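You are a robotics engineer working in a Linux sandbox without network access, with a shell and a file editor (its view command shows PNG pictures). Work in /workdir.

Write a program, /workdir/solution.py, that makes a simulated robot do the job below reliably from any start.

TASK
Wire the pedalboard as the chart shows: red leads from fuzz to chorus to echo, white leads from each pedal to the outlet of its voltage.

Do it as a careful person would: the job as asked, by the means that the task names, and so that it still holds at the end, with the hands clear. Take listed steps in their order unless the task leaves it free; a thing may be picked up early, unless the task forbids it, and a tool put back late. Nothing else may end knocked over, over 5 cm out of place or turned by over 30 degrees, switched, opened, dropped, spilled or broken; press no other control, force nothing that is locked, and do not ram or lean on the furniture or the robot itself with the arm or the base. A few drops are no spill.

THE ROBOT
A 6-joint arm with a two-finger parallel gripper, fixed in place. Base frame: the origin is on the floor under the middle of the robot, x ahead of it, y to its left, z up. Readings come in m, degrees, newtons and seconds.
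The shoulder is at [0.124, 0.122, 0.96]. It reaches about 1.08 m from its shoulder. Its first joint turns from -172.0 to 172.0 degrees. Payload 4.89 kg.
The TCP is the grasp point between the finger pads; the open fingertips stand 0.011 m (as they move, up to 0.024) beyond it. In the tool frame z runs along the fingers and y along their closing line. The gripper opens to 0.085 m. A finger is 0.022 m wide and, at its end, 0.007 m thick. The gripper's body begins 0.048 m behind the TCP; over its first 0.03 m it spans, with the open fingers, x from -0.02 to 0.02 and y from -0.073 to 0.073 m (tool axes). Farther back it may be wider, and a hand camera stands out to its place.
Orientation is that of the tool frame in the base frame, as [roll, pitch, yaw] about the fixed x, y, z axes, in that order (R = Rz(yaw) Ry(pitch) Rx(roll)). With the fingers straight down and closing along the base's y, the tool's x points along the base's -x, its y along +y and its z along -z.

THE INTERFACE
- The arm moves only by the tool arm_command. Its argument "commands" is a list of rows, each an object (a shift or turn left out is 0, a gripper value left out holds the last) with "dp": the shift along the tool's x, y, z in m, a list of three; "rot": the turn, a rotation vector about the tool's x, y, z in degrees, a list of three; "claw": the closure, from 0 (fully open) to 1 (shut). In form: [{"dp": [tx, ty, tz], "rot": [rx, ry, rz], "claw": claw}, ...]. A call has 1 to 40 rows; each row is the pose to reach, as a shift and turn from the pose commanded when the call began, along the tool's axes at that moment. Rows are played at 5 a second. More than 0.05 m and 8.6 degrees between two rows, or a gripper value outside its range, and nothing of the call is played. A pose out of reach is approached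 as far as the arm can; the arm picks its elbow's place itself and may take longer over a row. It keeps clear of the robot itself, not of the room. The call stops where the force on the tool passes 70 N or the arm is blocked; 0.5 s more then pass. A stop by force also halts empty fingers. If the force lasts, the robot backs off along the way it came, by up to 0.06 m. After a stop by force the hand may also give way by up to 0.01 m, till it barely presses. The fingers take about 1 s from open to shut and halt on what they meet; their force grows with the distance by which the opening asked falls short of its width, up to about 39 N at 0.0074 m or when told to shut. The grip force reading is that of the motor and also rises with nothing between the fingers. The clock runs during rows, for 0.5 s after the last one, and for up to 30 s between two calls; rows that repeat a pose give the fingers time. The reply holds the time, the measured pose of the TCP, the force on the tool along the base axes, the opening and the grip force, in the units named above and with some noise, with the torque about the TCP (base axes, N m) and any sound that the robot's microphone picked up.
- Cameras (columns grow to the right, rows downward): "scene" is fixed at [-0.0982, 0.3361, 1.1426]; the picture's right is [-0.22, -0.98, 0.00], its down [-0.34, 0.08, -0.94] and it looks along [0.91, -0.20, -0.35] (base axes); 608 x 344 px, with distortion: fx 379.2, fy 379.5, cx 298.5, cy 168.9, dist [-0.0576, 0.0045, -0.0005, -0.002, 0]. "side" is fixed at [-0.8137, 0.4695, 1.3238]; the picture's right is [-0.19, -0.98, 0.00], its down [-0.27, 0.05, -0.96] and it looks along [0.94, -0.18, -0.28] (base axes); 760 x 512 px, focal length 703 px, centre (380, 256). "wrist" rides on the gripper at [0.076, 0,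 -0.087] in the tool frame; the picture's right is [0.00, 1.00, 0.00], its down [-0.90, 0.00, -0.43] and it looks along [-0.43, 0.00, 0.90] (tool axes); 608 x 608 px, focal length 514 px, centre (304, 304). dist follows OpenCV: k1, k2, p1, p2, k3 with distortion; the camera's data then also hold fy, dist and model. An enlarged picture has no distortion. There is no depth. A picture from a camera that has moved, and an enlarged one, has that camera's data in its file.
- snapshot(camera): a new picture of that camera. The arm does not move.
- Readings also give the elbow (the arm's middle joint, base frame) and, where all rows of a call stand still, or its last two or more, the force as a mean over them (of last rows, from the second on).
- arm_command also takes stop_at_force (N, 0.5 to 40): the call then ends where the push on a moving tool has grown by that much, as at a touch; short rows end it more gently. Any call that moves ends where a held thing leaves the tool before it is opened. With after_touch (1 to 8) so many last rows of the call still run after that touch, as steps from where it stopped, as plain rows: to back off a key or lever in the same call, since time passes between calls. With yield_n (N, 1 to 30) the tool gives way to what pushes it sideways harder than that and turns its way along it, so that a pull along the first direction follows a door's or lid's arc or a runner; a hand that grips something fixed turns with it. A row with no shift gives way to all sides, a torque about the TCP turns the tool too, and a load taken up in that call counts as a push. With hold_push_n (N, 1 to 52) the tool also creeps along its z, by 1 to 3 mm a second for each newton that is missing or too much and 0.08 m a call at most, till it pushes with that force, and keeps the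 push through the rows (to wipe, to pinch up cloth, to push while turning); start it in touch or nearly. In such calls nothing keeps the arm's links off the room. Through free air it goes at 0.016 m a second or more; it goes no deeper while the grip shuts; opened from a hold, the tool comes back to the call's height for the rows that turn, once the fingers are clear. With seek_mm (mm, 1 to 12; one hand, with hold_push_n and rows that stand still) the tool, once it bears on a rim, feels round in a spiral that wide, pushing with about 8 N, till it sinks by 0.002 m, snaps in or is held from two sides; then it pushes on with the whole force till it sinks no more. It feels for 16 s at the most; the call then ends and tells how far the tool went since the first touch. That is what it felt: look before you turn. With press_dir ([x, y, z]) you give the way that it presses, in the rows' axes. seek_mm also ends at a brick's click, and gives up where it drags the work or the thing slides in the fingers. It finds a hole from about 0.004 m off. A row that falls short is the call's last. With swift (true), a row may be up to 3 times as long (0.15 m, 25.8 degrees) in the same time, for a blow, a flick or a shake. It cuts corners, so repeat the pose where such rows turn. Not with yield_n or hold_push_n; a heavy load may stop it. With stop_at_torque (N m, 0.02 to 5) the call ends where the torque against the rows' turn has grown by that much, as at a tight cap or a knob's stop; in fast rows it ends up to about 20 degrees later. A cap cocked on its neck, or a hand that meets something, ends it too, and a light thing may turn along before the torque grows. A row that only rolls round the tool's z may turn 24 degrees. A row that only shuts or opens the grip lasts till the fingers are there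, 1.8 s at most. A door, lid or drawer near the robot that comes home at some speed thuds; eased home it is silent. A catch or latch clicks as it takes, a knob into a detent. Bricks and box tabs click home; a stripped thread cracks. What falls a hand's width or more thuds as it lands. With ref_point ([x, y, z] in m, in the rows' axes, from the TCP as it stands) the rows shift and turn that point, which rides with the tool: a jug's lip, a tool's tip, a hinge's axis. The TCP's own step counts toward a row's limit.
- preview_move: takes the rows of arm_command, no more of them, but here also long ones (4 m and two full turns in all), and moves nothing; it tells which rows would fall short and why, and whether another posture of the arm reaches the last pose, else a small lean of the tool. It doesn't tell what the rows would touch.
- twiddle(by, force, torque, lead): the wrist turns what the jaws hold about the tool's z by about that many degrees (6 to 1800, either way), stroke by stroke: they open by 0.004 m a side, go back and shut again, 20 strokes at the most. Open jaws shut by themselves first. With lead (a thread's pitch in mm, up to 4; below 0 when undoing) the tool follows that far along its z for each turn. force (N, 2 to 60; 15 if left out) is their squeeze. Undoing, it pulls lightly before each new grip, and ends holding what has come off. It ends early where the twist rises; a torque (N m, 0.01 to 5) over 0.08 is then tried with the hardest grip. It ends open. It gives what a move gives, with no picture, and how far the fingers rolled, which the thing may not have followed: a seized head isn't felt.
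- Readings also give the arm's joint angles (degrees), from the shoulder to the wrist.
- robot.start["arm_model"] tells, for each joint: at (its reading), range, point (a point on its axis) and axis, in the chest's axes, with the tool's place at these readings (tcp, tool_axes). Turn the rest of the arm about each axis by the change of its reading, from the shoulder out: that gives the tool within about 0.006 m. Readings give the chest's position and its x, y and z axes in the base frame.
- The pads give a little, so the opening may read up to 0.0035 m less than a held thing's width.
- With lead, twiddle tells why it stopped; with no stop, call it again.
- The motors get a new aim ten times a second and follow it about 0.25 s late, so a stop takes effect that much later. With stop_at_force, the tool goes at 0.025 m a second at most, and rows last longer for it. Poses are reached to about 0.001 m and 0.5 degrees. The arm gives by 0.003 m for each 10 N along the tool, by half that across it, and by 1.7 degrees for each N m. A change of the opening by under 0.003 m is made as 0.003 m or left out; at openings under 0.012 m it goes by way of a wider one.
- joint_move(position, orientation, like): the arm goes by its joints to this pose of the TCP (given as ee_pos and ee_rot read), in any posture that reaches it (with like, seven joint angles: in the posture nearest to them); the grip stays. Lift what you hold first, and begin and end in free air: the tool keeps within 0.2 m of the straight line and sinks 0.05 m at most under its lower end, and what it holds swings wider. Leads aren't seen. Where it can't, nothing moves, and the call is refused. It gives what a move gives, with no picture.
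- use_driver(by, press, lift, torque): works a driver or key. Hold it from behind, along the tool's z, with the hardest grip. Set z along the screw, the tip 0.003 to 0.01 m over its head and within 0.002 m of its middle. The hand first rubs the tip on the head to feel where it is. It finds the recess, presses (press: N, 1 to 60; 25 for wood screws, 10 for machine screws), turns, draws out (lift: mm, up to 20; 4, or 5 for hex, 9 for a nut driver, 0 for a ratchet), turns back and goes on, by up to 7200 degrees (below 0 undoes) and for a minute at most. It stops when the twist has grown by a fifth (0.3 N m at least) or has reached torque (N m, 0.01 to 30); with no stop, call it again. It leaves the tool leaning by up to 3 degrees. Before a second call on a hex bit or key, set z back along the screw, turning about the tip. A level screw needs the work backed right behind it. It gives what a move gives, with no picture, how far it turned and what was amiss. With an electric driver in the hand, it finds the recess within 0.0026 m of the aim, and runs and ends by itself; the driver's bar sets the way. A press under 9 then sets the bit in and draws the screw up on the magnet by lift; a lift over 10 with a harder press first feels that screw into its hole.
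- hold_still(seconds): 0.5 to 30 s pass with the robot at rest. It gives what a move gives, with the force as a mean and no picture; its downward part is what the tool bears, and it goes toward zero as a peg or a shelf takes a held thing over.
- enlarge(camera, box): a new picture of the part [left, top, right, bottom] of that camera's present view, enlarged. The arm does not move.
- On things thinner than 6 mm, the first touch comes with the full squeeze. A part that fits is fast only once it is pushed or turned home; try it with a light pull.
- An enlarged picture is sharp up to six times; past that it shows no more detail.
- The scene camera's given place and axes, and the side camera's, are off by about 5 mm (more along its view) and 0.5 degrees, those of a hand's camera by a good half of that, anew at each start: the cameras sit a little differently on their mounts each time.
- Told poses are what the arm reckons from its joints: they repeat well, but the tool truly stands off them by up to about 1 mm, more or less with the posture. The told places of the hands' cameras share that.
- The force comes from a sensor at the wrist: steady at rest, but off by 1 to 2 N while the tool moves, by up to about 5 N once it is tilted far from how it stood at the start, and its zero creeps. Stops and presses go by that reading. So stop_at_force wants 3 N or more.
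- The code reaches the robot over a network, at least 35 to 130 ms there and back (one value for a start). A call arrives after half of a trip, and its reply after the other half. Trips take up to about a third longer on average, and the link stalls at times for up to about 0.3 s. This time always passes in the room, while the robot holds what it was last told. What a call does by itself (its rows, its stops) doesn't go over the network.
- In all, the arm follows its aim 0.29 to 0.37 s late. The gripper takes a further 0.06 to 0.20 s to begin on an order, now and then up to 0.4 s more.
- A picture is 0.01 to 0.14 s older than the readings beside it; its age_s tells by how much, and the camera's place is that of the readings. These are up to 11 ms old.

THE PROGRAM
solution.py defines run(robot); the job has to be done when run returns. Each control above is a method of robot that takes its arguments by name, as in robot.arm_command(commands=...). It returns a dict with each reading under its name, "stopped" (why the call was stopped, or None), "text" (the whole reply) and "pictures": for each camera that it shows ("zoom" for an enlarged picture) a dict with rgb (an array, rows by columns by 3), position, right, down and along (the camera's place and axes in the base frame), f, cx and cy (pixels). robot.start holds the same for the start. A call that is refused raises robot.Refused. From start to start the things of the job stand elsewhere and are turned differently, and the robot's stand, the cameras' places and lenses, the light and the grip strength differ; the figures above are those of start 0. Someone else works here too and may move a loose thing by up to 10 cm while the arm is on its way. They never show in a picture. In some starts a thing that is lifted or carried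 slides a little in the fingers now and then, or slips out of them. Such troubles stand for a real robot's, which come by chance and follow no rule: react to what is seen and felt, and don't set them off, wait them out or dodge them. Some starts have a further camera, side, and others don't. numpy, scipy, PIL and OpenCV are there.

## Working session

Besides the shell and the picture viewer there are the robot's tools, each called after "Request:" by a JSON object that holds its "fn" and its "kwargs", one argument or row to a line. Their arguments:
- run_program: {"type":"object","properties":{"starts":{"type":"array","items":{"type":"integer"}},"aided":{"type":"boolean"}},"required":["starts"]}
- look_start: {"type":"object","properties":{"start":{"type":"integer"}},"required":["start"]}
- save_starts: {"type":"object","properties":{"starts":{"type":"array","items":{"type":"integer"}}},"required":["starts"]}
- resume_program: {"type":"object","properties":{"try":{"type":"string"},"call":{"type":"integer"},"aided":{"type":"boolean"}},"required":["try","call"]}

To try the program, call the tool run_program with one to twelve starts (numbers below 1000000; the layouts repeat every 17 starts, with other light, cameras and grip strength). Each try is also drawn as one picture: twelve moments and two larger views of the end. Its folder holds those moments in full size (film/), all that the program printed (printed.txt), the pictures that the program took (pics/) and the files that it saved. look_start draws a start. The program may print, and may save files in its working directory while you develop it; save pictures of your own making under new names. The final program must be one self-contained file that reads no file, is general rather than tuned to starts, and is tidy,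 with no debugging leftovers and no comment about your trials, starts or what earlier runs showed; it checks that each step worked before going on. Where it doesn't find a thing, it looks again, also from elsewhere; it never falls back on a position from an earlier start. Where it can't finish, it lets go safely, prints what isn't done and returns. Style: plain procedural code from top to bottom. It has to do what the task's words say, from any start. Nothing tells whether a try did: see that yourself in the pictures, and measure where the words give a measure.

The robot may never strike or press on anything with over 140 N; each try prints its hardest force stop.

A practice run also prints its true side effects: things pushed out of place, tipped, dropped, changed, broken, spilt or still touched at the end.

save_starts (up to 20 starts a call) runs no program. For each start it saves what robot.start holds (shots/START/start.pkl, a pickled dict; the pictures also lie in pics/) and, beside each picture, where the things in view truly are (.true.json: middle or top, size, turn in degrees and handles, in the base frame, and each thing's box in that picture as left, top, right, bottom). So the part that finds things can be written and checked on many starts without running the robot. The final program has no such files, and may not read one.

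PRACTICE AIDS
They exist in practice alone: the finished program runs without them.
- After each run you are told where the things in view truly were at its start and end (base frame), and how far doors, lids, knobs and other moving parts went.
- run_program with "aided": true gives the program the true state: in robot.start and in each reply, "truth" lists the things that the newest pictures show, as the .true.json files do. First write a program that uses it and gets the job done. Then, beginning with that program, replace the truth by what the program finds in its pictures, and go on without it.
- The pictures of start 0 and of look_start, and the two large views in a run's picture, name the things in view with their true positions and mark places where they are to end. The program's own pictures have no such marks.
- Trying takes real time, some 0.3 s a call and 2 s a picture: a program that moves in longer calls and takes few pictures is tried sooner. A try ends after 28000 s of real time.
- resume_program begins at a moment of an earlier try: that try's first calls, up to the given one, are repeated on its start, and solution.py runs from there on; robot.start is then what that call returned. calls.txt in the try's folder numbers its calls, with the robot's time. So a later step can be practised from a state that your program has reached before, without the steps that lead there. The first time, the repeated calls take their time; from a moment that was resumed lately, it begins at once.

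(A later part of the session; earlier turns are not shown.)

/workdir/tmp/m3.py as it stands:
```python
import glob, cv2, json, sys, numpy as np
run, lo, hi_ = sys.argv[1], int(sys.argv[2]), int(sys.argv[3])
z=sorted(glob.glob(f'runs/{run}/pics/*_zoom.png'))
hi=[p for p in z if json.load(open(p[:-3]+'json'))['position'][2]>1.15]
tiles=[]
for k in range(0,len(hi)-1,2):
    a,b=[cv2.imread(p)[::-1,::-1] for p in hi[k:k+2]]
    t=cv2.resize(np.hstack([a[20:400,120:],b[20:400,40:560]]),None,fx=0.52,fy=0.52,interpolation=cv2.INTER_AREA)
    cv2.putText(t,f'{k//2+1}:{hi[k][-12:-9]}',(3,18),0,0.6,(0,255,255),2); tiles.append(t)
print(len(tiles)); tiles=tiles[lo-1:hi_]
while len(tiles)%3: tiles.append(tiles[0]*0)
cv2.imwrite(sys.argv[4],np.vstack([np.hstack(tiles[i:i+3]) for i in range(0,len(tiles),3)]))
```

View /workdir/tmp/a.png

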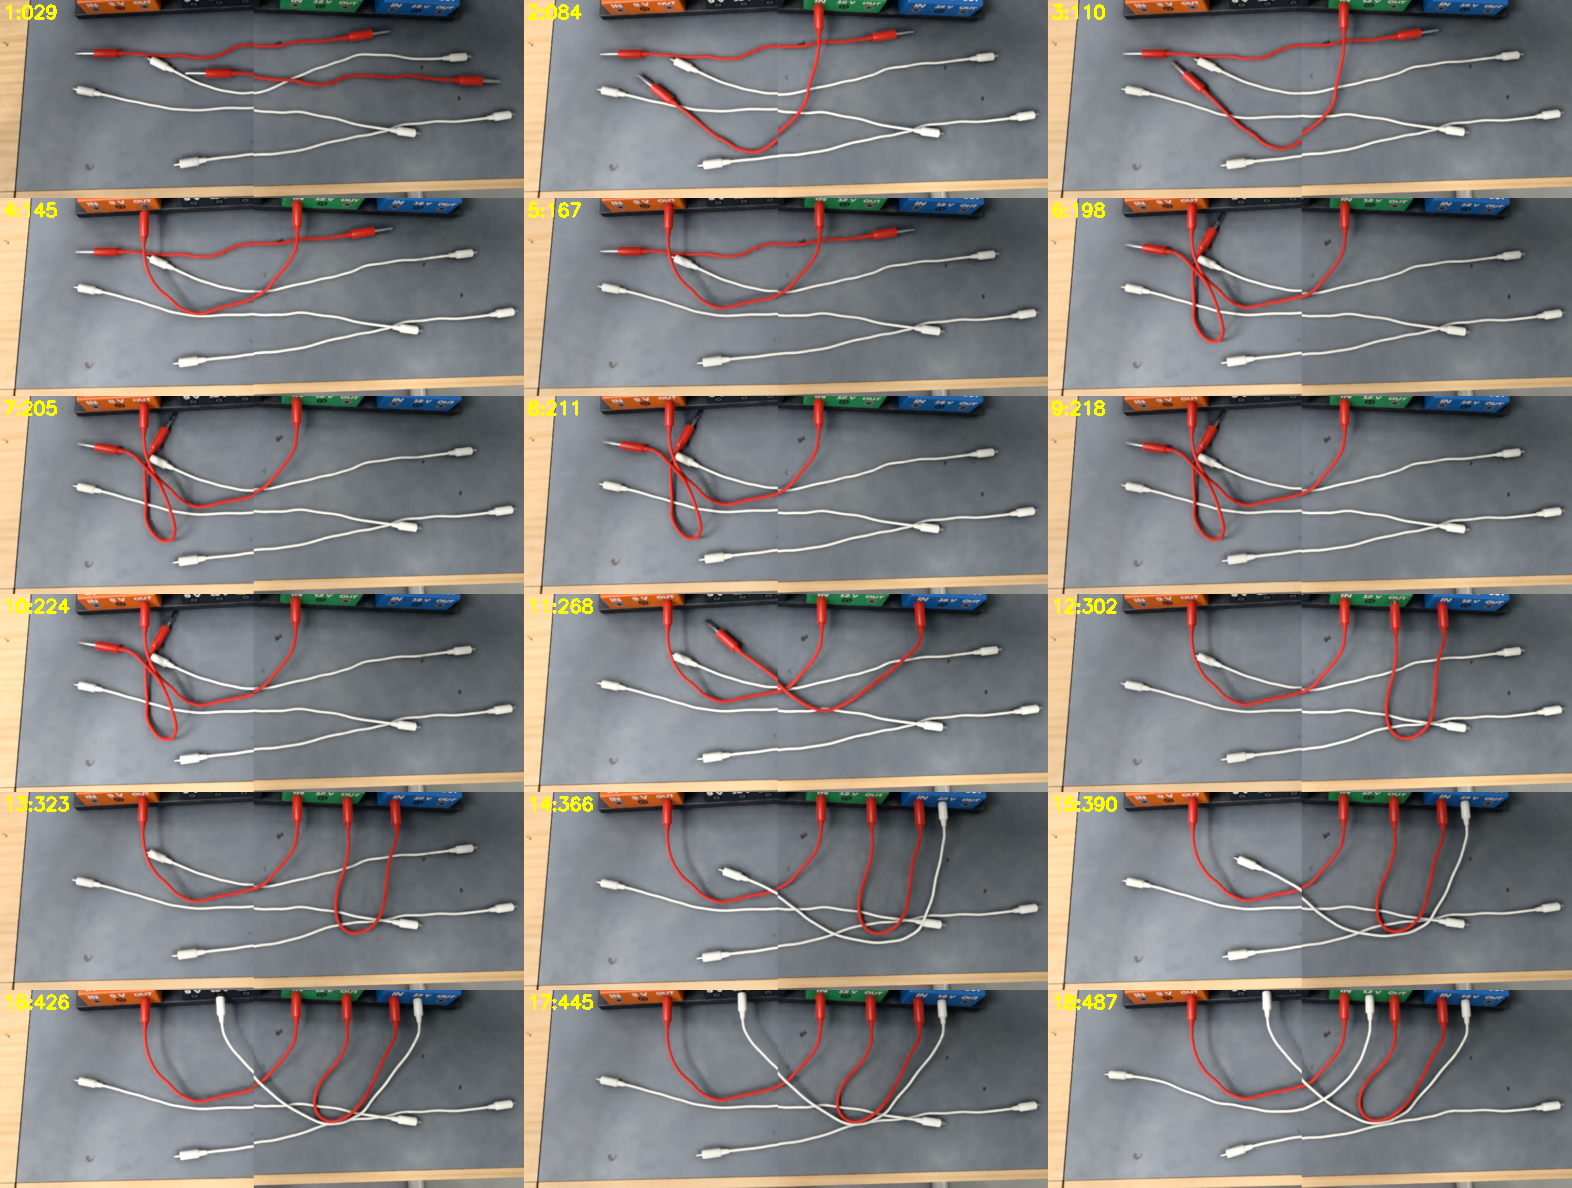

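View /workdir/tmp/b.png

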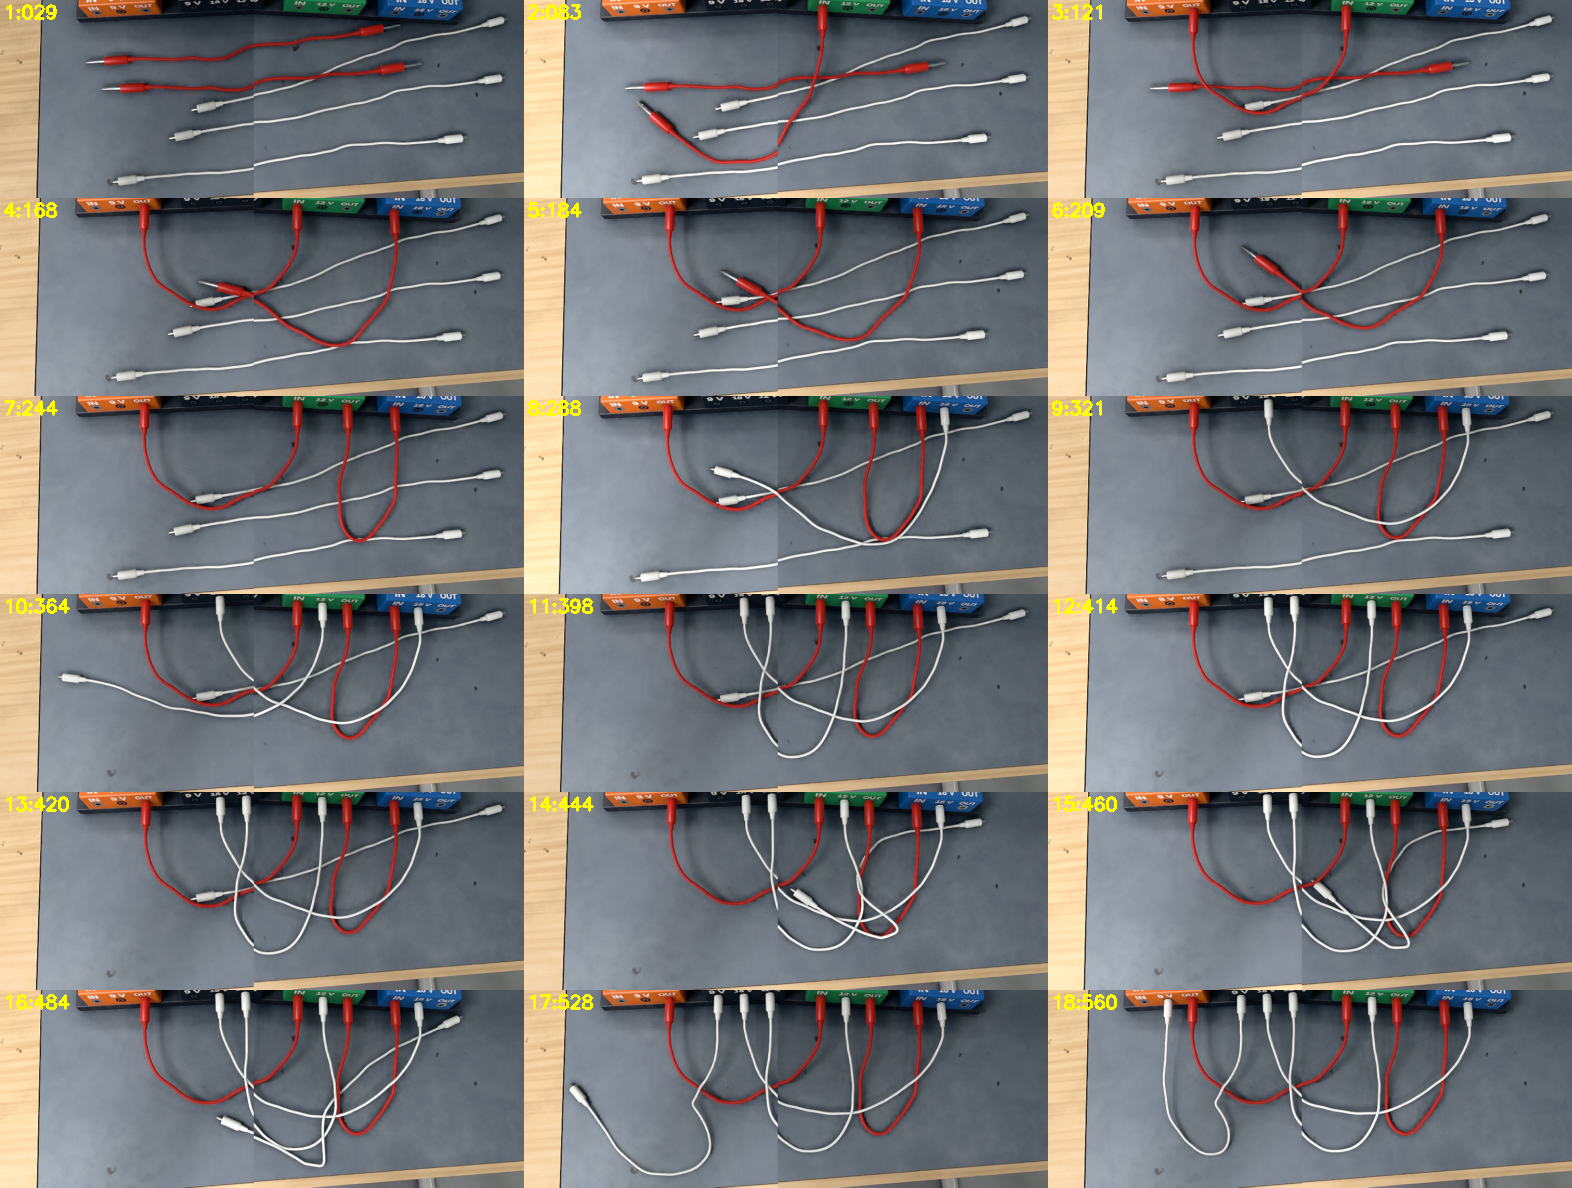

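Request:
{"fn": "run_program", "kwargs": {
  "starts": [112,113,114,115,116,117,118,119,120,121,122,123],
  "aided": false
}}

```text
start 112: the program ran to its end; ended at 1426 s after 602 calls; force stops 0; side effects: none; picture: runs/027_start112/film.png
truly, at the start (base frame, m): patch lead middle [0.704, 0.321, 0.743]; patch plug middle [0.595, 0.49, 0.748], turned -55.0 degrees; patch plug middle [0.812, 0.152, 0.746], turned 35.0 degrees; patch lead middle [0.819, 0.112, 0.744]; patch plug middle [0.672, 0.247, 0.746], turned 43.0 degrees; patch plug middle [0.984, -0.004, 0.746], turned -124.0 degrees; power lead middle [0.725, 0.198, 0.742]; power plug middle [0.596, 0.395, 0.746], turned -148.0 degrees; power plug middle [0.844, -0.004, 0.746], turned 30.0 degrees; power lead middle [0.745, 0.109, 0.742]; power plug middle [0.586, 0.283, 0.746], turned -137.0 degrees; power plug middle [0.904, -0.065, 0.746], turned -137.0 degrees; power lead middle [0.573, 0.153, 0.742]; power plug middle [0.416, 0.328, 0.746], turned -138.0 degrees; power plug middle [0.73, -0.023, 0.746], turned -138.0 degrees
truly, at the end (base frame, m): patch lead middle [0.717, 0.192, 0.759]; patch plug middle [0.696, 0.341, 0.781], turned 137.0 degrees; patch plug middle [0.85, 0.195, 0.781], turned -16.0 degrees; patch lead middle [0.847, 0.044, 0.761]; patch plug middle [0.902, 0.146, 0.781], turned -145.0 degrees; patch plug middle [0.953, 0.098, 0.781], turned -43.0 degrees; power lead middle [0.798, 0.105, 0.755]; power plug middle [0.975, 0.069, 0.781], turned 137.0 degrees; power plug middle [0.769, 0.265, 0.781], turned 137.0 degrees; power lead middle [0.75, 0.12, 0.756]; power plug middle [0.873, 0.167, 0.781], turned -62.0 degrees; power plug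 middle [0.796, 0.24, 0.781], turned -41.0 degrees; power lead middle [0.616, 0.246, 0.757]; power plug middle [0.743, 0.289, 0.781], turned 156.0 degrees; power plug middle [0.667, 0.362, 0.781], turned -45.0 degrees
the fingers do not hold what they should
The pedalboard is wired.

start 113: the program ran to its end; ended at 1175 s after 501 calls; force stops 0; side effects: none; picture: runs/027_start113/film.png
truly, at the start (base frame, m): patch lead middle [0.721, 0.227, 0.743]; patch plug middle [0.576, 0.367, 0.746], turned 48.0 degrees; patch plug middle [0.865, 0.087, 0.746], turned 48.0 degrees; patch lead middle [0.793, 0.099, 0.743]; patch plug middle [0.651, 0.241, 0.746], turned 47.0 degrees; patch plug middle [0.934, -0.043, 0.746], turned 47.0 degrees; power lead middle [0.6, 0.216, 0.743]; power plug middle [0.412, 0.355, 0.746], turned -134.0 degrees; power plug middle [0.788, 0.077, 0.746], turned -141.0 degrees; power lead middle [0.61, 0.16, 0.743]; power plug middle [0.493, 0.364, 0.746], turned -161.0 degrees; power plug middle [0.741, -0.035, 0.746], turned -140.0 degrees; power lead middle [0.643, 0.108, 0.743]; power plug middle [0.507, 0.295, 0.746], turned 118.0 degrees; power plug middle [0.788, -0.073, 0.746], turned -154.0 degrees
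truly, at the end (base frame, m): patch lead middle [0.642, 0.244, 0.779]; patch plug middle [0.785, 0.251, 0.781], turned -163.0 degrees; patch plug middle [0.627, 0.394, 0.781], turned -27.0 degrees; patch lead middle [0.79, 0.095, 0.763]; patch plug middle [0.838, 0.203, 0.781], turned 138.0 degrees; patch plug middle [0.89, 0.156, 0.781], turned 138.0 degrees; power lead middle [0.741, 0.15, 0.755]; power plug middle [0.913, 0.128, 0.781], turned 139.0 degrees; power plug middle [0.703, 0.319, 0.781], turned 137.0 degrees; power lead middle [0.55, 0.293, 0.762]; power plug middle [0.676, 0.343, 0.781], turned -165.0 degrees; power plug middle [0.597, 0.414, 0.781], turned -41.0 degrees; power lead middle [0.676, 0.184, 0.767]; power plug middle [0.729, 0.295, 0.781], turned -42.0 degrees; power plug middle [0.808, 0.224, 0.781], turned -42.0 degrees
the lead is held back
the fingers do not hold what they should
The pedalboard is wired.

start 114: the program ran to its end; ended at 1015 s after 474 calls; force stops 0; side effects: none; picture: runs/027_start114/film.png
truly, at the start (base frame, m): patch lead middle [0.59, 0.208, 0.743]; patch plug middle [0.448, 0.35, 0.746], turned 46.0 degrees; patch plug middle [0.736, 0.07, 0.746], turned 49.0 degrees; patch lead middle [0.647, 0.123, 0.743]; patch plug middle [0.496, 0.255, 0.746], turned 51.0 degrees; patch plug middle [0.8, -0.008, 0.746], turned 54.0 degrees; power lead middle [0.544, 0.177, 0.742]; power plug middle [0.382, 0.348, 0.746], turned -137.0 degrees; power plug middle [0.706, 0.005, 0.746], turned -137.0 degrees; power lead middle [0.553, 0.063, 0.742]; power plug middle [0.395, 0.239, 0.746], turned -137.0 degrees; power plug middle [0.708, -0.115, 0.746], turned -137.0 degrees;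 power lead middle [0.45, 0.153, 0.742]; power plug middle [0.293, 0.329, 0.746], turned -136.0 degrees; power plug middle [0.609, -0.022, 0.746], turned -135.0 degrees; pedalboard middle [0.714, 0.259, 0.781], turned -41.0 degrees
truly, at the end (base frame, m): patch lead middle [0.691, 0.023, 0.759]; patch plug middle [0.74, 0.127, 0.781], turned 140.0 degrees; patch plug middle [0.793, 0.081, 0.781], turned 127.0 degrees; patch lead middle [0.539, 0.172, 0.762]; patch plug middle [0.686, 0.174, 0.781], turned -75.0 degrees; patch plug middle [0.526, 0.313, 0.781], turned -40.0 degrees; power lead middle [0.643, 0.07, 0.761]; power plug middle [0.817, 0.053, 0.781], turned 143.0 degrees; power plug middle [0.603, 0.239, 0.781], turned 138.0 degrees; power lead middle [0.577, 0.105, 0.759]; power plug middle [0.71, 0.146, 0.781], turned 165.0 degrees; power plug middle [0.63, 0.216, 0.781], turned -41.0 degrees; power lead middle [0.454, 0.21, 0.757]; power plug middle [0.575, 0.263, 0.781], turned 142.0 degrees; power plug middle [0.495, 0.332, 0.781], turned -41.0 degrees
The pedalboard is wired.

start 115: the program ran to its end; ended at 1000 s after 448 calls; force stops 0; side effects: none; picture: runs/027_start115/film.png
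truly, at the start (base frame, m): patch lead middle [0.624, 0.152, 0.743]; patch plug middle [0.479, 0.292, 0.746], turned 46.0 degrees; patch plug middle [0.769, 0.013, 0.746], turned 38.0 degrees; patch lead middle [0.763, -0.017, 0.743]; patch plug middle [0.612, 0.116, 0.746], turned 51.0 degrees; patch plug middle [0.914, -0.149, 0.746], turned 50.0 degrees; power lead middle [0.596, 0.09, 0.746]; power plug middle [0.425, 0.233, 0.746], turned -143.0 degrees; power plug middle [0.815, 0.02, 0.747], turned 167.0 degrees; power lead middle [0.656, 0.013, 0.742]; power plug middle [0.494, 0.182, 0.746], turned -137.0 degrees; power plug middle [0.827, -0.15, 0.746], turned -134.0 degrees; power lead middle [0.667, -0.048, 0.742]; power plug middle [0.498, 0.117, 0.746], turned -135.0 degrees; power plug middle [0.834, -0.214, 0.746], turned -134.0 degrees; pedalboard middle [0.814, 0.174, 0.781], turned -42.0 degrees
truly, at the end (base frame, m): patch lead middle [0.637, 0.091, 0.761]; patch plug middle [0.784, 0.089, 0.781], turned -100.0 degrees; patch plug middle [0.627, 0.232, 0.781], turned -37.0 degrees; patch lead middle [0.781, -0.059, 0.76]; patch plug middle [0.837, 0.041, 0.781], turned 140.0 degrees; patch plug middle [0.889, -0.007, 0.781], turned 62.0 degrees; power lead middle [0.684, 0.01, 0.76]; power plug middle [0.807, 0.061, 0.781], turned 133.0 degrees; power plug middle [0.729, 0.132, 0.781], turned 139.0 degrees; power lead middle [0.738, -0.014, 0.761]; power plug middle [0.912, -0.035, 0.781], turned -53.0 degrees; power plug middle [0.702, 0.156, 0.781], turned -42.0 degrees; power lead middle [0.553, 0.13, 0.757]; power plug middle [0.675, 0.181, 0.781], turned 138.0 degrees; power plug middle [0.597, 0.252, 0.781], turned -127.0 degrees
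The pedalboard is wired.

start 116: the program ran to its end; ended at 1111 s after 508 calls; force stops 0; side effects: none; picture: runs/027_start116/film.png
truly, at the start (base frame, m): patch lead middle [0.621, 0.176, 0.743]; patch plug middle [0.465, 0.302, 0.746], turned 54.0 degrees; patch plug middle [0.778, 0.049, 0.746], turned 53.0 degrees; patch lead middle [0.683, 0.084, 0.743]; patch plug middle [0.522, 0.205, 0.746], turned 55.0 degrees; patch plug middle [0.843, -0.038, 0.746], turned 55.0 degrees; power lead middle [0.605, 0.112, 0.742]; power plug middle [0.439, 0.28, 0.746], turned -136.0 degrees; power plug middle [0.77, -0.057, 0.746], turned -136.0 degrees; power lead middle [0.567, 0.086, 0.742]; power plug middle [0.399, 0.252, 0.746], turned -135.0 degrees; power plug middle [0.735, -0.08, 0.746], turned -135.0 degrees; power lead middle [0.527, 0.075, 0.742]; power plug middle [0.361, 0.242, 0.746], turned -135.0 degrees; power plug middle [0.693, -0.093, 0.746], turned -135.0 degrees
truly, at the end (base frame, m): patch lead middle [0.599, 0.137, 0.76]; patch plug middle [0.745, 0.123, 0.781], turned -69.0 degrees; patch plug middle [0.6, 0.277, 0.781], turned -35.0 degrees; patch lead middle [0.732, -0.025, 0.76]; patch plug middle [0.795, 0.07, 0.781], turned 136.0 degrees; patch plug middle [0.843, 0.019, 0.781], turned -1.0 degrees; power lead middle [0.689, 0.027, 0.761]; power plug middle [0.864, -0.01, 0.781], turned -60.0 degrees; power plug middle [0.669, 0.196, 0.781], turned -46.0 degrees; power lead middle [0.63, 0.067, 0.758]; power plug middle [0.766, 0.093, 0.781], turned -42.0 degrees; power plug middle [0.694, 0.17, 0.781], turned -46.0 degrees; power lead middle [0.517, 0.181, 0.757]; power plug middle [0.644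, 0.222, 0.78], turned -177.0 degrees; power plug middle [0.571, 0.299, 0.781], turned -50.0 degrees
The pedalboard is wired.

start 117: the program ran to its end; ended at 3010 s after 1545 calls; force stops 0; side effects: pb board tipped; pb board on the floor; pb patch0 a on the floor; pb patch0 b on the floor; pb patch1 a on the floor; pb patch1 b on the floor; picture: runs/027_start117/film.png
truly, at the start (base frame, m): patch lead middle [0.694, 0.179, 0.743]; patch plug middle [0.558, 0.326, 0.746], turned 45.0 degrees; patch plug middle [0.831, 0.031, 0.746], turned 45.0 degrees; patch lead middle [0.705, 0.114, 0.743]; patch plug middle [0.564, 0.256, 0.746], turned 48.0 degrees; patch plug middle [0.847, -0.029, 0.746], turned -151.0 degrees; power lead middle [0.577, 0.134, 0.742]; power plug middle [0.449, 0.332, 0.746], turned -151.0 degrees; power plug middle [0.705, -0.063, 0.746], turned -151.0 degrees; power lead middle [0.73, 0.024, 0.742]; power plug middle [0.545, 0.162, 0.746], turned 92.0 degrees; power plug middle [0.922, -0.105, 0.746], turned -130.0 degrees; power lead middle [0.674, 0.081, 0.743]; power plug middle [0.493, 0.232, 0.746], turned 145.0 degrees; power plug middle [0.847, -0.078, 0.746], turned 62.0 degrees
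truly, at the end (base frame, m): patch lead middle [0.617, -0.497, 0.026]; patch plug middle [0.504, -0.473, 0.037], turned -86.0 degrees; patch plug middle [0.508, -0.543, 0.037], turned -94.0 degrees; patch lead middle [0.579, -0.282, 0.016]; patch plug middle [0.502, -0.402, 0.038], turned -98.0 degrees; patch plug middle [0.491, -0.189, 0.038], turned -86.0 degrees; power lead middle [0.756, -0.106, 0.004]; power plug middle [0.992, -0.094, 0.006], turned 96.0 degrees; power plug middle [0.521, -0.114, 0.006], turned -76.0 degrees; power lead middle [0.611, -0.43, 0.024]; power plug middle [0.515, -0.579, 0.037], turned -171.0 degrees; power plug middle [0.502, -0.295, 0.037], turned -31.0 degrees; power lead middle [0.565, -0.078, 0.003]; power plug middle [0.611, -0.052, 0.006], turned -101.0 degrees; power plug middle [0.729, -0.022, 0.006], turned -61.0 degrees
eem to be
the pedalboard was not found
the pedalboard has been moved
the pedalboard has been moved
the jacks are not where the pedals seem to be
the pedalboard was not found
the pedalboard has been moved
the pedalboard has been moved
the jacks are not where the pedals seem to be
the pedalboard was not found
the pedalboard has been moved
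the pedalboard has been moved
the jacks are not where the pedals seem to be
the pedalboard was not found
the pedalboard has been moved
the pedalboard has been moved
the jacks are not where the pedals seem to be
the jacks are not where the pedals seem to be
the pedalboard was not found
the pedalboard has been moved
the pedalboard has been moved
the jacks are not where the pedals seem to be
the pedalboard was not found
the pedalboard has been moved
the pedalboard has been moved
the jacks are not where the pedals seem to be
the jacks are not where the pedals seem to be
the pedalboard was not found
the pedalboard has been moved
the pedalboard has been moved
the jacks are not where the pedals seem to be
the pedalboard was not found
the pedalboard has been moved
the pedalboard has been moved
the jacks are not where the pedals seem to be
the pedalboard was not found
the pedalboard has been moved
the pedalboard has been moved
the jacks are not where the pedals seem to be
the pedalboard was not found
the pedalboard has been moved
the pedalboard has been moved
the jacks are not where the pedals seem to be
the pedalboard was not found
the pedalboard has been moved
the pedalboard has been moved
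the jacks are not where the pedals seem to be
the pedalboard was not found
the pedalboard has been moved
the pedalboard has been moved
the jacks are not where the pedals seem to be
the pedalboard was not found
the pedalboard has been moved
the pedalboard has been moved
the jacks are not where the pedals seem to be
the pedalboard was not found
the pedalboard has been moved
the pedalboard has been moved
the jacks are not where the pedals seem to be
the pedalboard was not found
the pedalboard has been moved
the pedalboard has been moved
the jacks are not where the pedals seem to be
the pedalboard was not found
the pedalboard has been moved
the pedalboard has been moved
the jacks are not where the pedals seem to be
the pedalboard was not found
the pedalboard has been moved
the pedalboard has been moved
the jacks are not where the pedals seem to be
the pedalboard was not found
Not done: [[('chorus', 0), ('supply', 1)], [('fuzz', 0), ('supply', -1)]]

start 118: the program ran to its end; ended at 909 s after 397 calls; force stops 0; side effects: none; picture: runs/027_start118/film.png
truly, at the start (base frame, m): patch lead middle [0.741, 0.282, 0.743]; patch plug middle [0.596, 0.42, 0.746], turned 49.0 degrees; patch plug middle [0.887, 0.144, 0.746], turned 48.0 degrees; patch lead middle [0.82, 0.145, 0.743]; patch plug middle [0.67, 0.279, 0.746], turned 51.0 degrees; patch plug middle [0.97, 0.012, 0.746], turned 50.0 degrees; power lead middle [0.663, 0.233, 0.742]; power plug middle [0.486, 0.389, 0.746], turned -131.0 degrees; power plug middle [0.84, 0.077, 0.746], turned -131.0 degrees; power lead middle [0.758, 0.12, 0.742]; power plug middle [0.577, 0.271, 0.746], turned -130.0 degrees; power plug middle [0.939, -0.032, 0.746], turned -130.0 degrees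; power lead middle [0.672, 0.129, 0.742]; power plug middle [0.507, 0.297, 0.746], turned -136.0 degrees; power plug middle [0.837, -0.04, 0.746], turned -136.0 degrees; pedalboard middle [0.841, 0.361, 0.781], turned -49.0 degrees
truly, at the end (base frame, m): patch lead middle [0.656, 0.299, 0.761]; patch plug middle [0.801, 0.281, 0.781], turned -65.0 degrees; patch plug middle [0.662, 0.44, 0.781], turned -46.0 degrees; patch lead middle [0.783, 0.132, 0.76]; patch plug middle [0.849, 0.226, 0.781], turned 133.0 degrees; patch plug middle [0.895, 0.174, 0.781], turned 67.0 degrees; power lead middle [0.741, 0.188, 0.762]; power plug middle [0.915, 0.143, 0.781], turned 130.0 degrees; power plug middle [0.728, 0.357, 0.781], turned 118.0 degrees; power lead middle [0.69, 0.219, 0.758]; power plug middle [0.821, 0.25, 0.781], turned -61.0 degrees; power plug middle [0.751, 0.33, 0.781], turned -47.0 degrees; power lead middle [0.582, 0.342, 0.757]; power plug middle [0.634, 0.464, 0.781], turned -47.0 degrees; power plug middle [0.704, 0.384, 0.781], turned 144.0 degrees
The pedalboard is wired.

start 119: the program ran to its end; ended at 1134 s after 508 calls; force stops 0; side effects: none; picture: runs/027_start119/film.png
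truly, at the start (base frame, m): patch lead middle [0.753, 0.2, 0.743]; patch plug middle [0.606, 0.337, 0.746], turned 49.0 degrees; patch plug middle [0.9, 0.063, 0.746], turned 49.0 degrees; patch lead middle [0.801, 0.083, 0.743]; patch plug middle [0.66, 0.225, 0.746], turned 47.0 degrees; patch plug middle [0.943, -0.06, 0.746], turned 47.0 degrees; power lead middle [0.649, 0.19, 0.742]; power plug middle [0.473, 0.347, 0.746], turned -132.0 degrees; power plug middle [0.825, 0.033, 0.746], turned -132.0 degrees; power lead middle [0.738, 0.045, 0.742]; power plug middle [0.569, 0.209, 0.746], turned -134.0 degrees; power plug middle [0.907, -0.12, 0.746], turned -134.0 degrees; power lead middle [0.579, 0.165, 0.742]; power plug middle [0.4, 0.319, 0.746], turned -131.0 degrees; power plug middle [0.758, 0.012, 0.746], turned -131.0 degrees
truly, at the end (base frame, m): patch lead middle [0.655, 0.225, 0.763]; patch plug middle [0.802, 0.21, 0.781], turned -122.0 degrees; patch plug middle [0.659, 0.367, 0.781], turned -46.0 degrees; patch lead middle [0.786, 0.062, 0.76]; patch plug middle [0.898, 0.105, 0.781], turned -168.0 degrees; patch plug middle [0.85, 0.157, 0.781], turned -39.0 degrees; power lead middle [0.745, 0.114, 0.762]; power plug middle [0.918, 0.075, 0.781], turned -124.0 degrees; power plug middle [0.727, 0.285, 0.781], turned 128.0 degrees; power lead middle [0.687, 0.153, 0.759]; power plug middle [0.822, 0.18, 0.781], turned -49.0 degrees; power plug middle [0.751, 0.259, 0.781], turned -47.0 degrees; power lead middle [0.579, 0.27, 0.757]; power plug middle [0.702, 0.312, 0.78], turned 169.0 degrees; power plug middle [0.631, 0.39, 0.781], turned 113.0 degrees
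the fingers do not hold what they should
The pedalboard is wired.

start 120: the program ran to its end; ended at 1013 s after 439 calls; force stops 0; side effects: none; picture: runs/027_start120/film.png
truly, at the start (base frame, m): patch lead middle [0.767, 0.243, 0.743]; patch plug middle [0.624, 0.385, 0.746], turned 48.0 degrees; patch plug middle [0.909, 0.101, 0.746], turned 47.0 degrees; patch lead middle [0.773, 0.186, 0.743]; patch plug middle [0.631, 0.328, 0.746], turned 48.0 degrees; patch plug middle [0.915, 0.044, 0.746], turned 47.0 degrees; power lead middle [0.75, 0.113, 0.744]; power plug middle [0.609, 0.302, 0.746], turned -136.0 degrees; power plug middle [0.885, -0.079, 0.746], turned 36.0 degrees; power lead middle [0.745, 0.132, 0.743]; power plug middle [0.569, 0.285, 0.746], turned -137.0 degrees; power plug middle [0.915, -0.027, 0.746], turned -136.0 degrees; power lead middle [0.66, 0.206, 0.742]; power plug middle [0.509, 0.386, 0.746], turned -143.0 degrees; power plug middle [0.809, 0.023, 0.746], turned -148.0 degrees
truly, at the end (base frame, m): patch lead middle [0.828, 0.113, 0.76]; patch plug middle [0.879, 0.216, 0.781], turned 141.0 degrees; patch plug middle [0.933, 0.171, 0.781], turned -4.0 degrees; patch lead middle [0.678, 0.259, 0.76]; patch plug middle [0.824, 0.263, 0.781], turned -98.0 degrees; patch plug middle [0.662, 0.399, 0.781], turned -39.0 degrees; power lead middle [0.593, 0.294, 0.757]; power plug middle [0.632, 0.418, 0.781], turned 134.0 degrees; power plug middle [0.712, 0.35, 0.781], turned 132.0 degrees; power lead middle [0.72, 0.188, 0.758]; power plug middle [0.849, 0.235, 0.781], turned 152.0 degrees; power plug middle [0.767, 0.304, 0.781], turned -13.0 degrees; power lead middle [0.783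, 0.158, 0.761]; power plug middle [0.957, 0.144, 0.781], turned -48.0 degrees; power plug middle [0.74, 0.327, 0.781], turned 139.0 degrees
The pedalboard is wired.

start 121: the program ran to its end; ended at 1144 s after 494 calls; force stops 0; side effects: none; picture: runs/027_start121/film.png
truly, at the start (base frame, m): patch lead middle [0.497, 0.204, 0.743]; patch plug middle [0.356, 0.347, 0.746], turned 47.0 degrees; patch plug middle [0.639, 0.061, 0.746], turned 46.0 degrees; patch lead middle [0.581, 0.094, 0.743]; patch plug middle [0.437, 0.234, 0.746], turned 48.0 degrees; patch plug middle [0.725, -0.047, 0.746], turned 47.0 degrees; power lead middle [0.453, 0.16, 0.743]; power plug middle [0.281, 0.317, 0.746], turned -133.0 degrees; power plug middle [0.582, -0.028, 0.746], turned 126.0 degrees; power lead middle [0.544, 0.044, 0.742]; power plug middle [0.385, 0.2, 0.746], turned -151.0 degrees; power plug middle [0.726, -0.092, 0.746], turned -141.0 degrees; power lead middle [0.453, 0.052, 0.742]; power plug middle [0.296, 0.228, 0.746], turned -138.0 degrees; power plug middle [0.611, -0.123, 0.746], turned -138.0 degrees
truly, at the end (base frame, m): patch lead middle [0.49, 0.148, 0.76]; patch plug middle [0.637, 0.133, 0.781], turned -62.0 degrees; patch plug middle [0.492, 0.288, 0.781], turned -46.0 degrees; patch lead middle [0.623, -0.015, 0.76]; patch plug middle [0.686, 0.081, 0.781], turned 135.0 degrees; patch plug middle [0.734, 0.029, 0.781], turned 116.0 degrees; power lead middle [0.579, 0.04, 0.762]; power plug middle [0.754, 0.0, 0.781], turned -47.0 degrees; power plug middle [0.56, 0.207, 0.781], turned 133.0 degrees; power lead middle [0.522, 0.075, 0.758]; power plug middle [0.657, 0.103, 0.781], turned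 -22.0 degrees; power plug middle [0.585, 0.181, 0.781], turned -80.0 degrees; power lead middle [0.408, 0.195, 0.757]; power plug middle [0.536, 0.234, 0.781], turned -63.0 degrees; power plug middle [0.463, 0.311, 0.781], turned -59.0 degrees
The pedalboard is wired.

start 122: the program ran to its end; ended at 1065 s after 489 calls; force stops 0; side effects: none; picture: runs/027_start122/film.png
truly, at the start (base frame, m): patch lead middle [0.751, 0.204, 0.744]; patch plug middle [0.613, 0.35, 0.746], turned 45.0 degrees; patch plug middle [0.867, 0.042, 0.747], turned 120.0 degrees; patch lead middle [0.865, 0.086, 0.743]; patch plug middle [0.741, 0.242, 0.746], turned 119.0 degrees; patch plug middle [1.0, -0.063, 0.746], turned 43.0 degrees; power lead middle [0.673, 0.177, 0.742]; power plug middle [0.5, 0.337, 0.746], turned -133.0 degrees; power plug middle [0.846, 0.016, 0.746], turned -133.0 degrees; power lead middle [0.745, 0.074, 0.742]; power plug middle [0.563, 0.225, 0.746], turned -130.0 degrees; power plug middle [0.926, -0.077, 0.746], turned -130.0 degrees; power lead middle [0.62, 0.125, 0.742]; power plug middle [0.471, 0.307, 0.746], turned -141.0 degrees; power plug middle [0.768, -0.059, 0.746], turned -141.0 degrees
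truly, at the end (base frame, m): patch lead middle [0.662, 0.206, 0.763]; patch plug middle [0.66, 0.346, 0.781], turned 138.0 degrees; patch plug middle [0.81, 0.197, 0.781], turned -24.0 degrees; patch lead middle [0.814, 0.038, 0.761]; patch plug middle [0.911, 0.097, 0.781], turned 133.0 degrees; patch plug middle [0.861, 0.146, 0.781], turned 142.0 degrees; power lead middle [0.755, 0.102, 0.763]; power plug middle [0.933, 0.068, 0.781], turned -47.0 degrees; power plug middle [0.732, 0.268, 0.781], turned 135.0 degrees; power lead middle [0.7, 0.131, 0.759]; power plug middle [0.832, 0.168, 0.781], turned -73.0 degrees; power plug middle [0.757, 0.242, 0.781], turned -43.0 degrees; power lead middle [0.58, 0.248, 0.757]; power plug middle [0.706, 0.293, 0.781], turned 137.0 degrees; power plug middle [0.631, 0.368, 0.781], turned -44.0 degrees
The pedalboard is wired.

start 123: the program ran to its end; ended at 940 s after 432 calls; force stops 0; side effects: none; picture: runs/027_start123/film.png
truly, at the start (base frame, m): patch lead middle [0.779, 0.206, 0.743]; patch plug middle [0.634, 0.345, 0.746], turned 52.0 degrees; patch plug middle [0.922, 0.065, 0.746], turned 47.0 degrees; patch lead middle [0.857, 0.1, 0.744]; patch plug middle [0.76, 0.274, 0.747], turned 113.0 degrees; patch plug middle [0.979, -0.059, 0.746], turned 40.0 degrees; power lead middle [0.796, 0.086, 0.742]; power plug middle [0.634, 0.257, 0.746], turned -137.0 degrees; power plug middle [0.957, -0.086, 0.746], turned -137.0 degrees; power lead middle [0.629, 0.126, 0.743]; power plug middle [0.45, 0.28, 0.746], turned -132.0 degrees; power plug middle [0.808, -0.027, 0.746], turned 142.0 degrees; power lead middle [0.7, 0.109, 0.742]; power plug middle [0.577, 0.31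, 0.746], turned -149.0 degrees; power plug middle [0.822, -0.093, 0.746], turned -148.0 degrees; pedalboard middle [0.86, 0.299, 0.781], turned -49.0 degrees
truly, at the end (base frame, m): patch lead middle [0.675, 0.236, 0.761]; patch plug middle [0.821, 0.218, 0.781], turned -73.0 degrees; patch plug middle [0.681, 0.377, 0.781], turned -47.0 degrees; patch lead middle [0.805, 0.067, 0.763]; patch plug middle [0.868, 0.164, 0.781], turned -49.0 degrees; patch plug middle [0.914, 0.111, 0.781], turned -48.0 degrees; power lead middle [0.766, 0.119, 0.763]; power plug middle [0.747, 0.294, 0.781], turned 133.0 degrees; power plug middle [0.934, 0.081, 0.781], turned 144.0 degrees; power lead middle [0.598, 0.281, 0.757]; power plug middle [0.723, 0.321, 0.781], turned 2.0 degrees; power plug middle [0.653, 0.401, 0.781], turned 130.0 degrees; power lead middle [0.703, 0.166, 0.759]; power plug middle [0.84, 0.188, 0.781], turned -67.0 degrees; power plug middle [0.77, 0.267, 0.781], turned -49.0 degrees
The pedalboard is wired.
```

View /workdir/runs/027_start117/film.png

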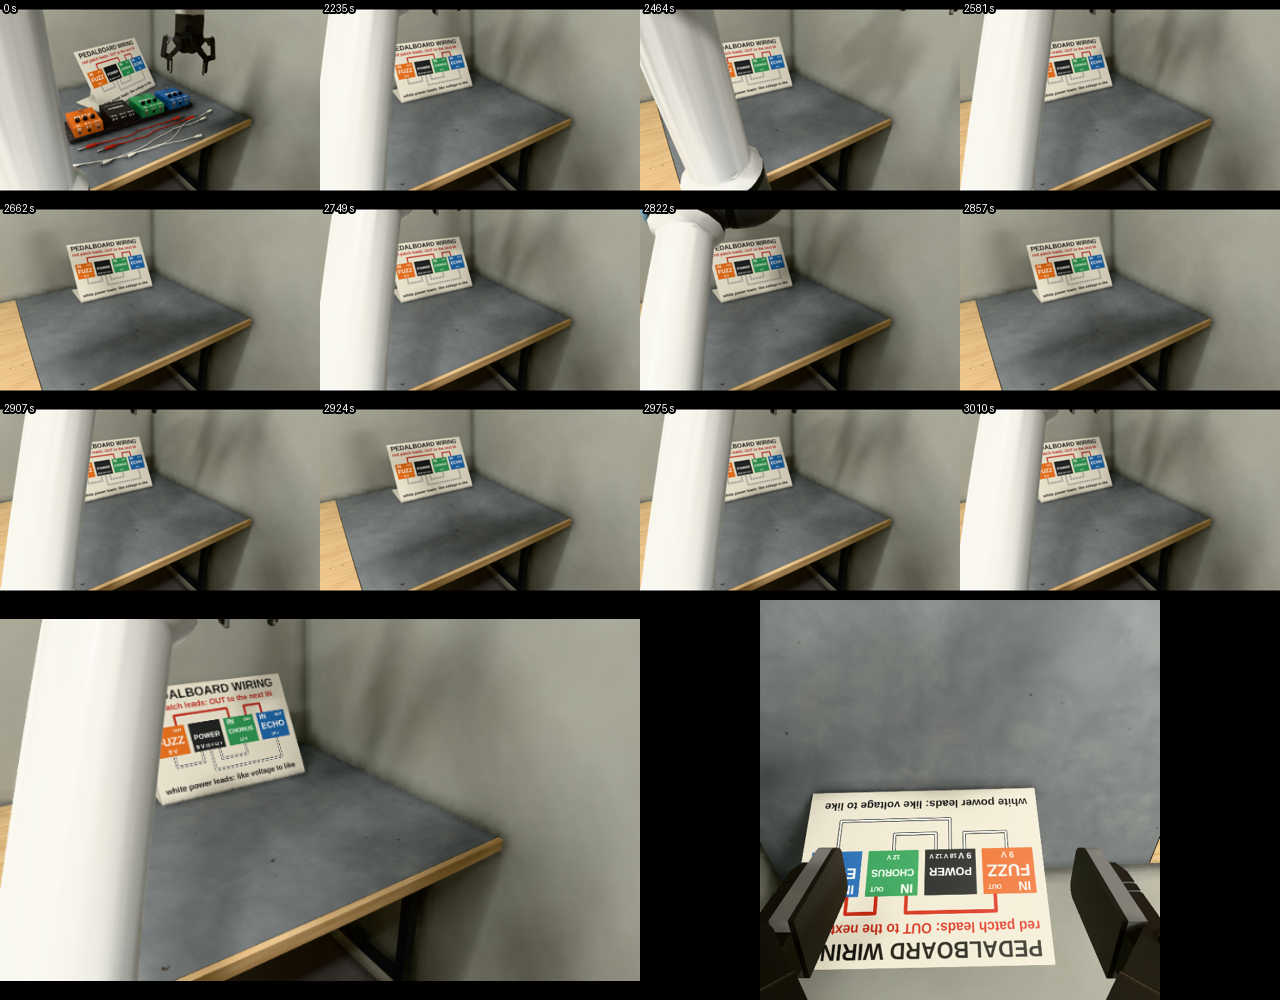

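```bash
cd /workdir && head -12 runs/027_start117/printed.txt; python3 tmp/m3.py 027_start117 4 15 tmp/a.png; ls runs/027_start117/film
```

```text
the plug has left jack ('fuzz', 1)
the plug is not where it seemed to be
the lead can't be moved from where it lies
the lead can't be moved from where it lies
the fingers met something over the bench
the plug is not where it seemed to be
the plug is not where it seemed to be
the plug is not where it seemed to be
the pedalboard has been moved
the pedalboard has been moved
the jacks are not where the pedals seem to be
the jacks are not where the pedals seem to be
67
00_0s.png
01_2235s.png
02_2464s.png
03_2581s.png
04_2662s.png
05_2749s.png
06_2822s.png
07_2857s.png
08_2907s.png
09_2924s.png
10_2975s.png
11_3010s.png
```

View /workdir/tmp/a.png

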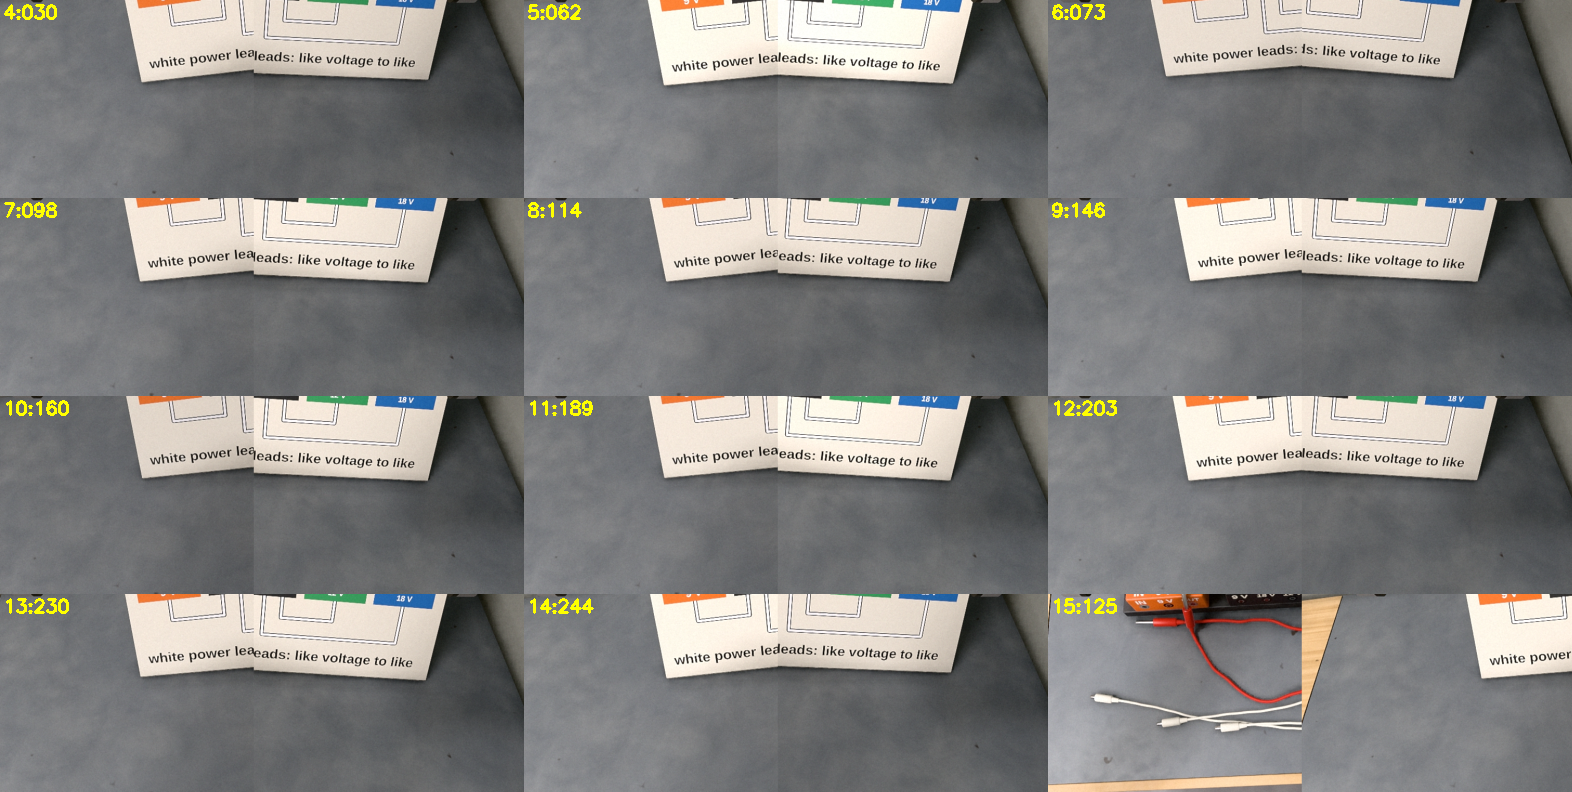

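```bash
cd /workdir && sed -i "s|^z=sorted(glob.glob(f'runs/{run}/pics/\*_zoom.png'))|z=sorted(glob.glob(f'runs/{run}/pics/*_zoom.png'),key=lambda p:int(p.split('/')[-1].split('_')[0]))|" tmp/m3.py && python3 tmp/m3.py 027_start117 1 21 tmp/a.png
```

```text
67
```

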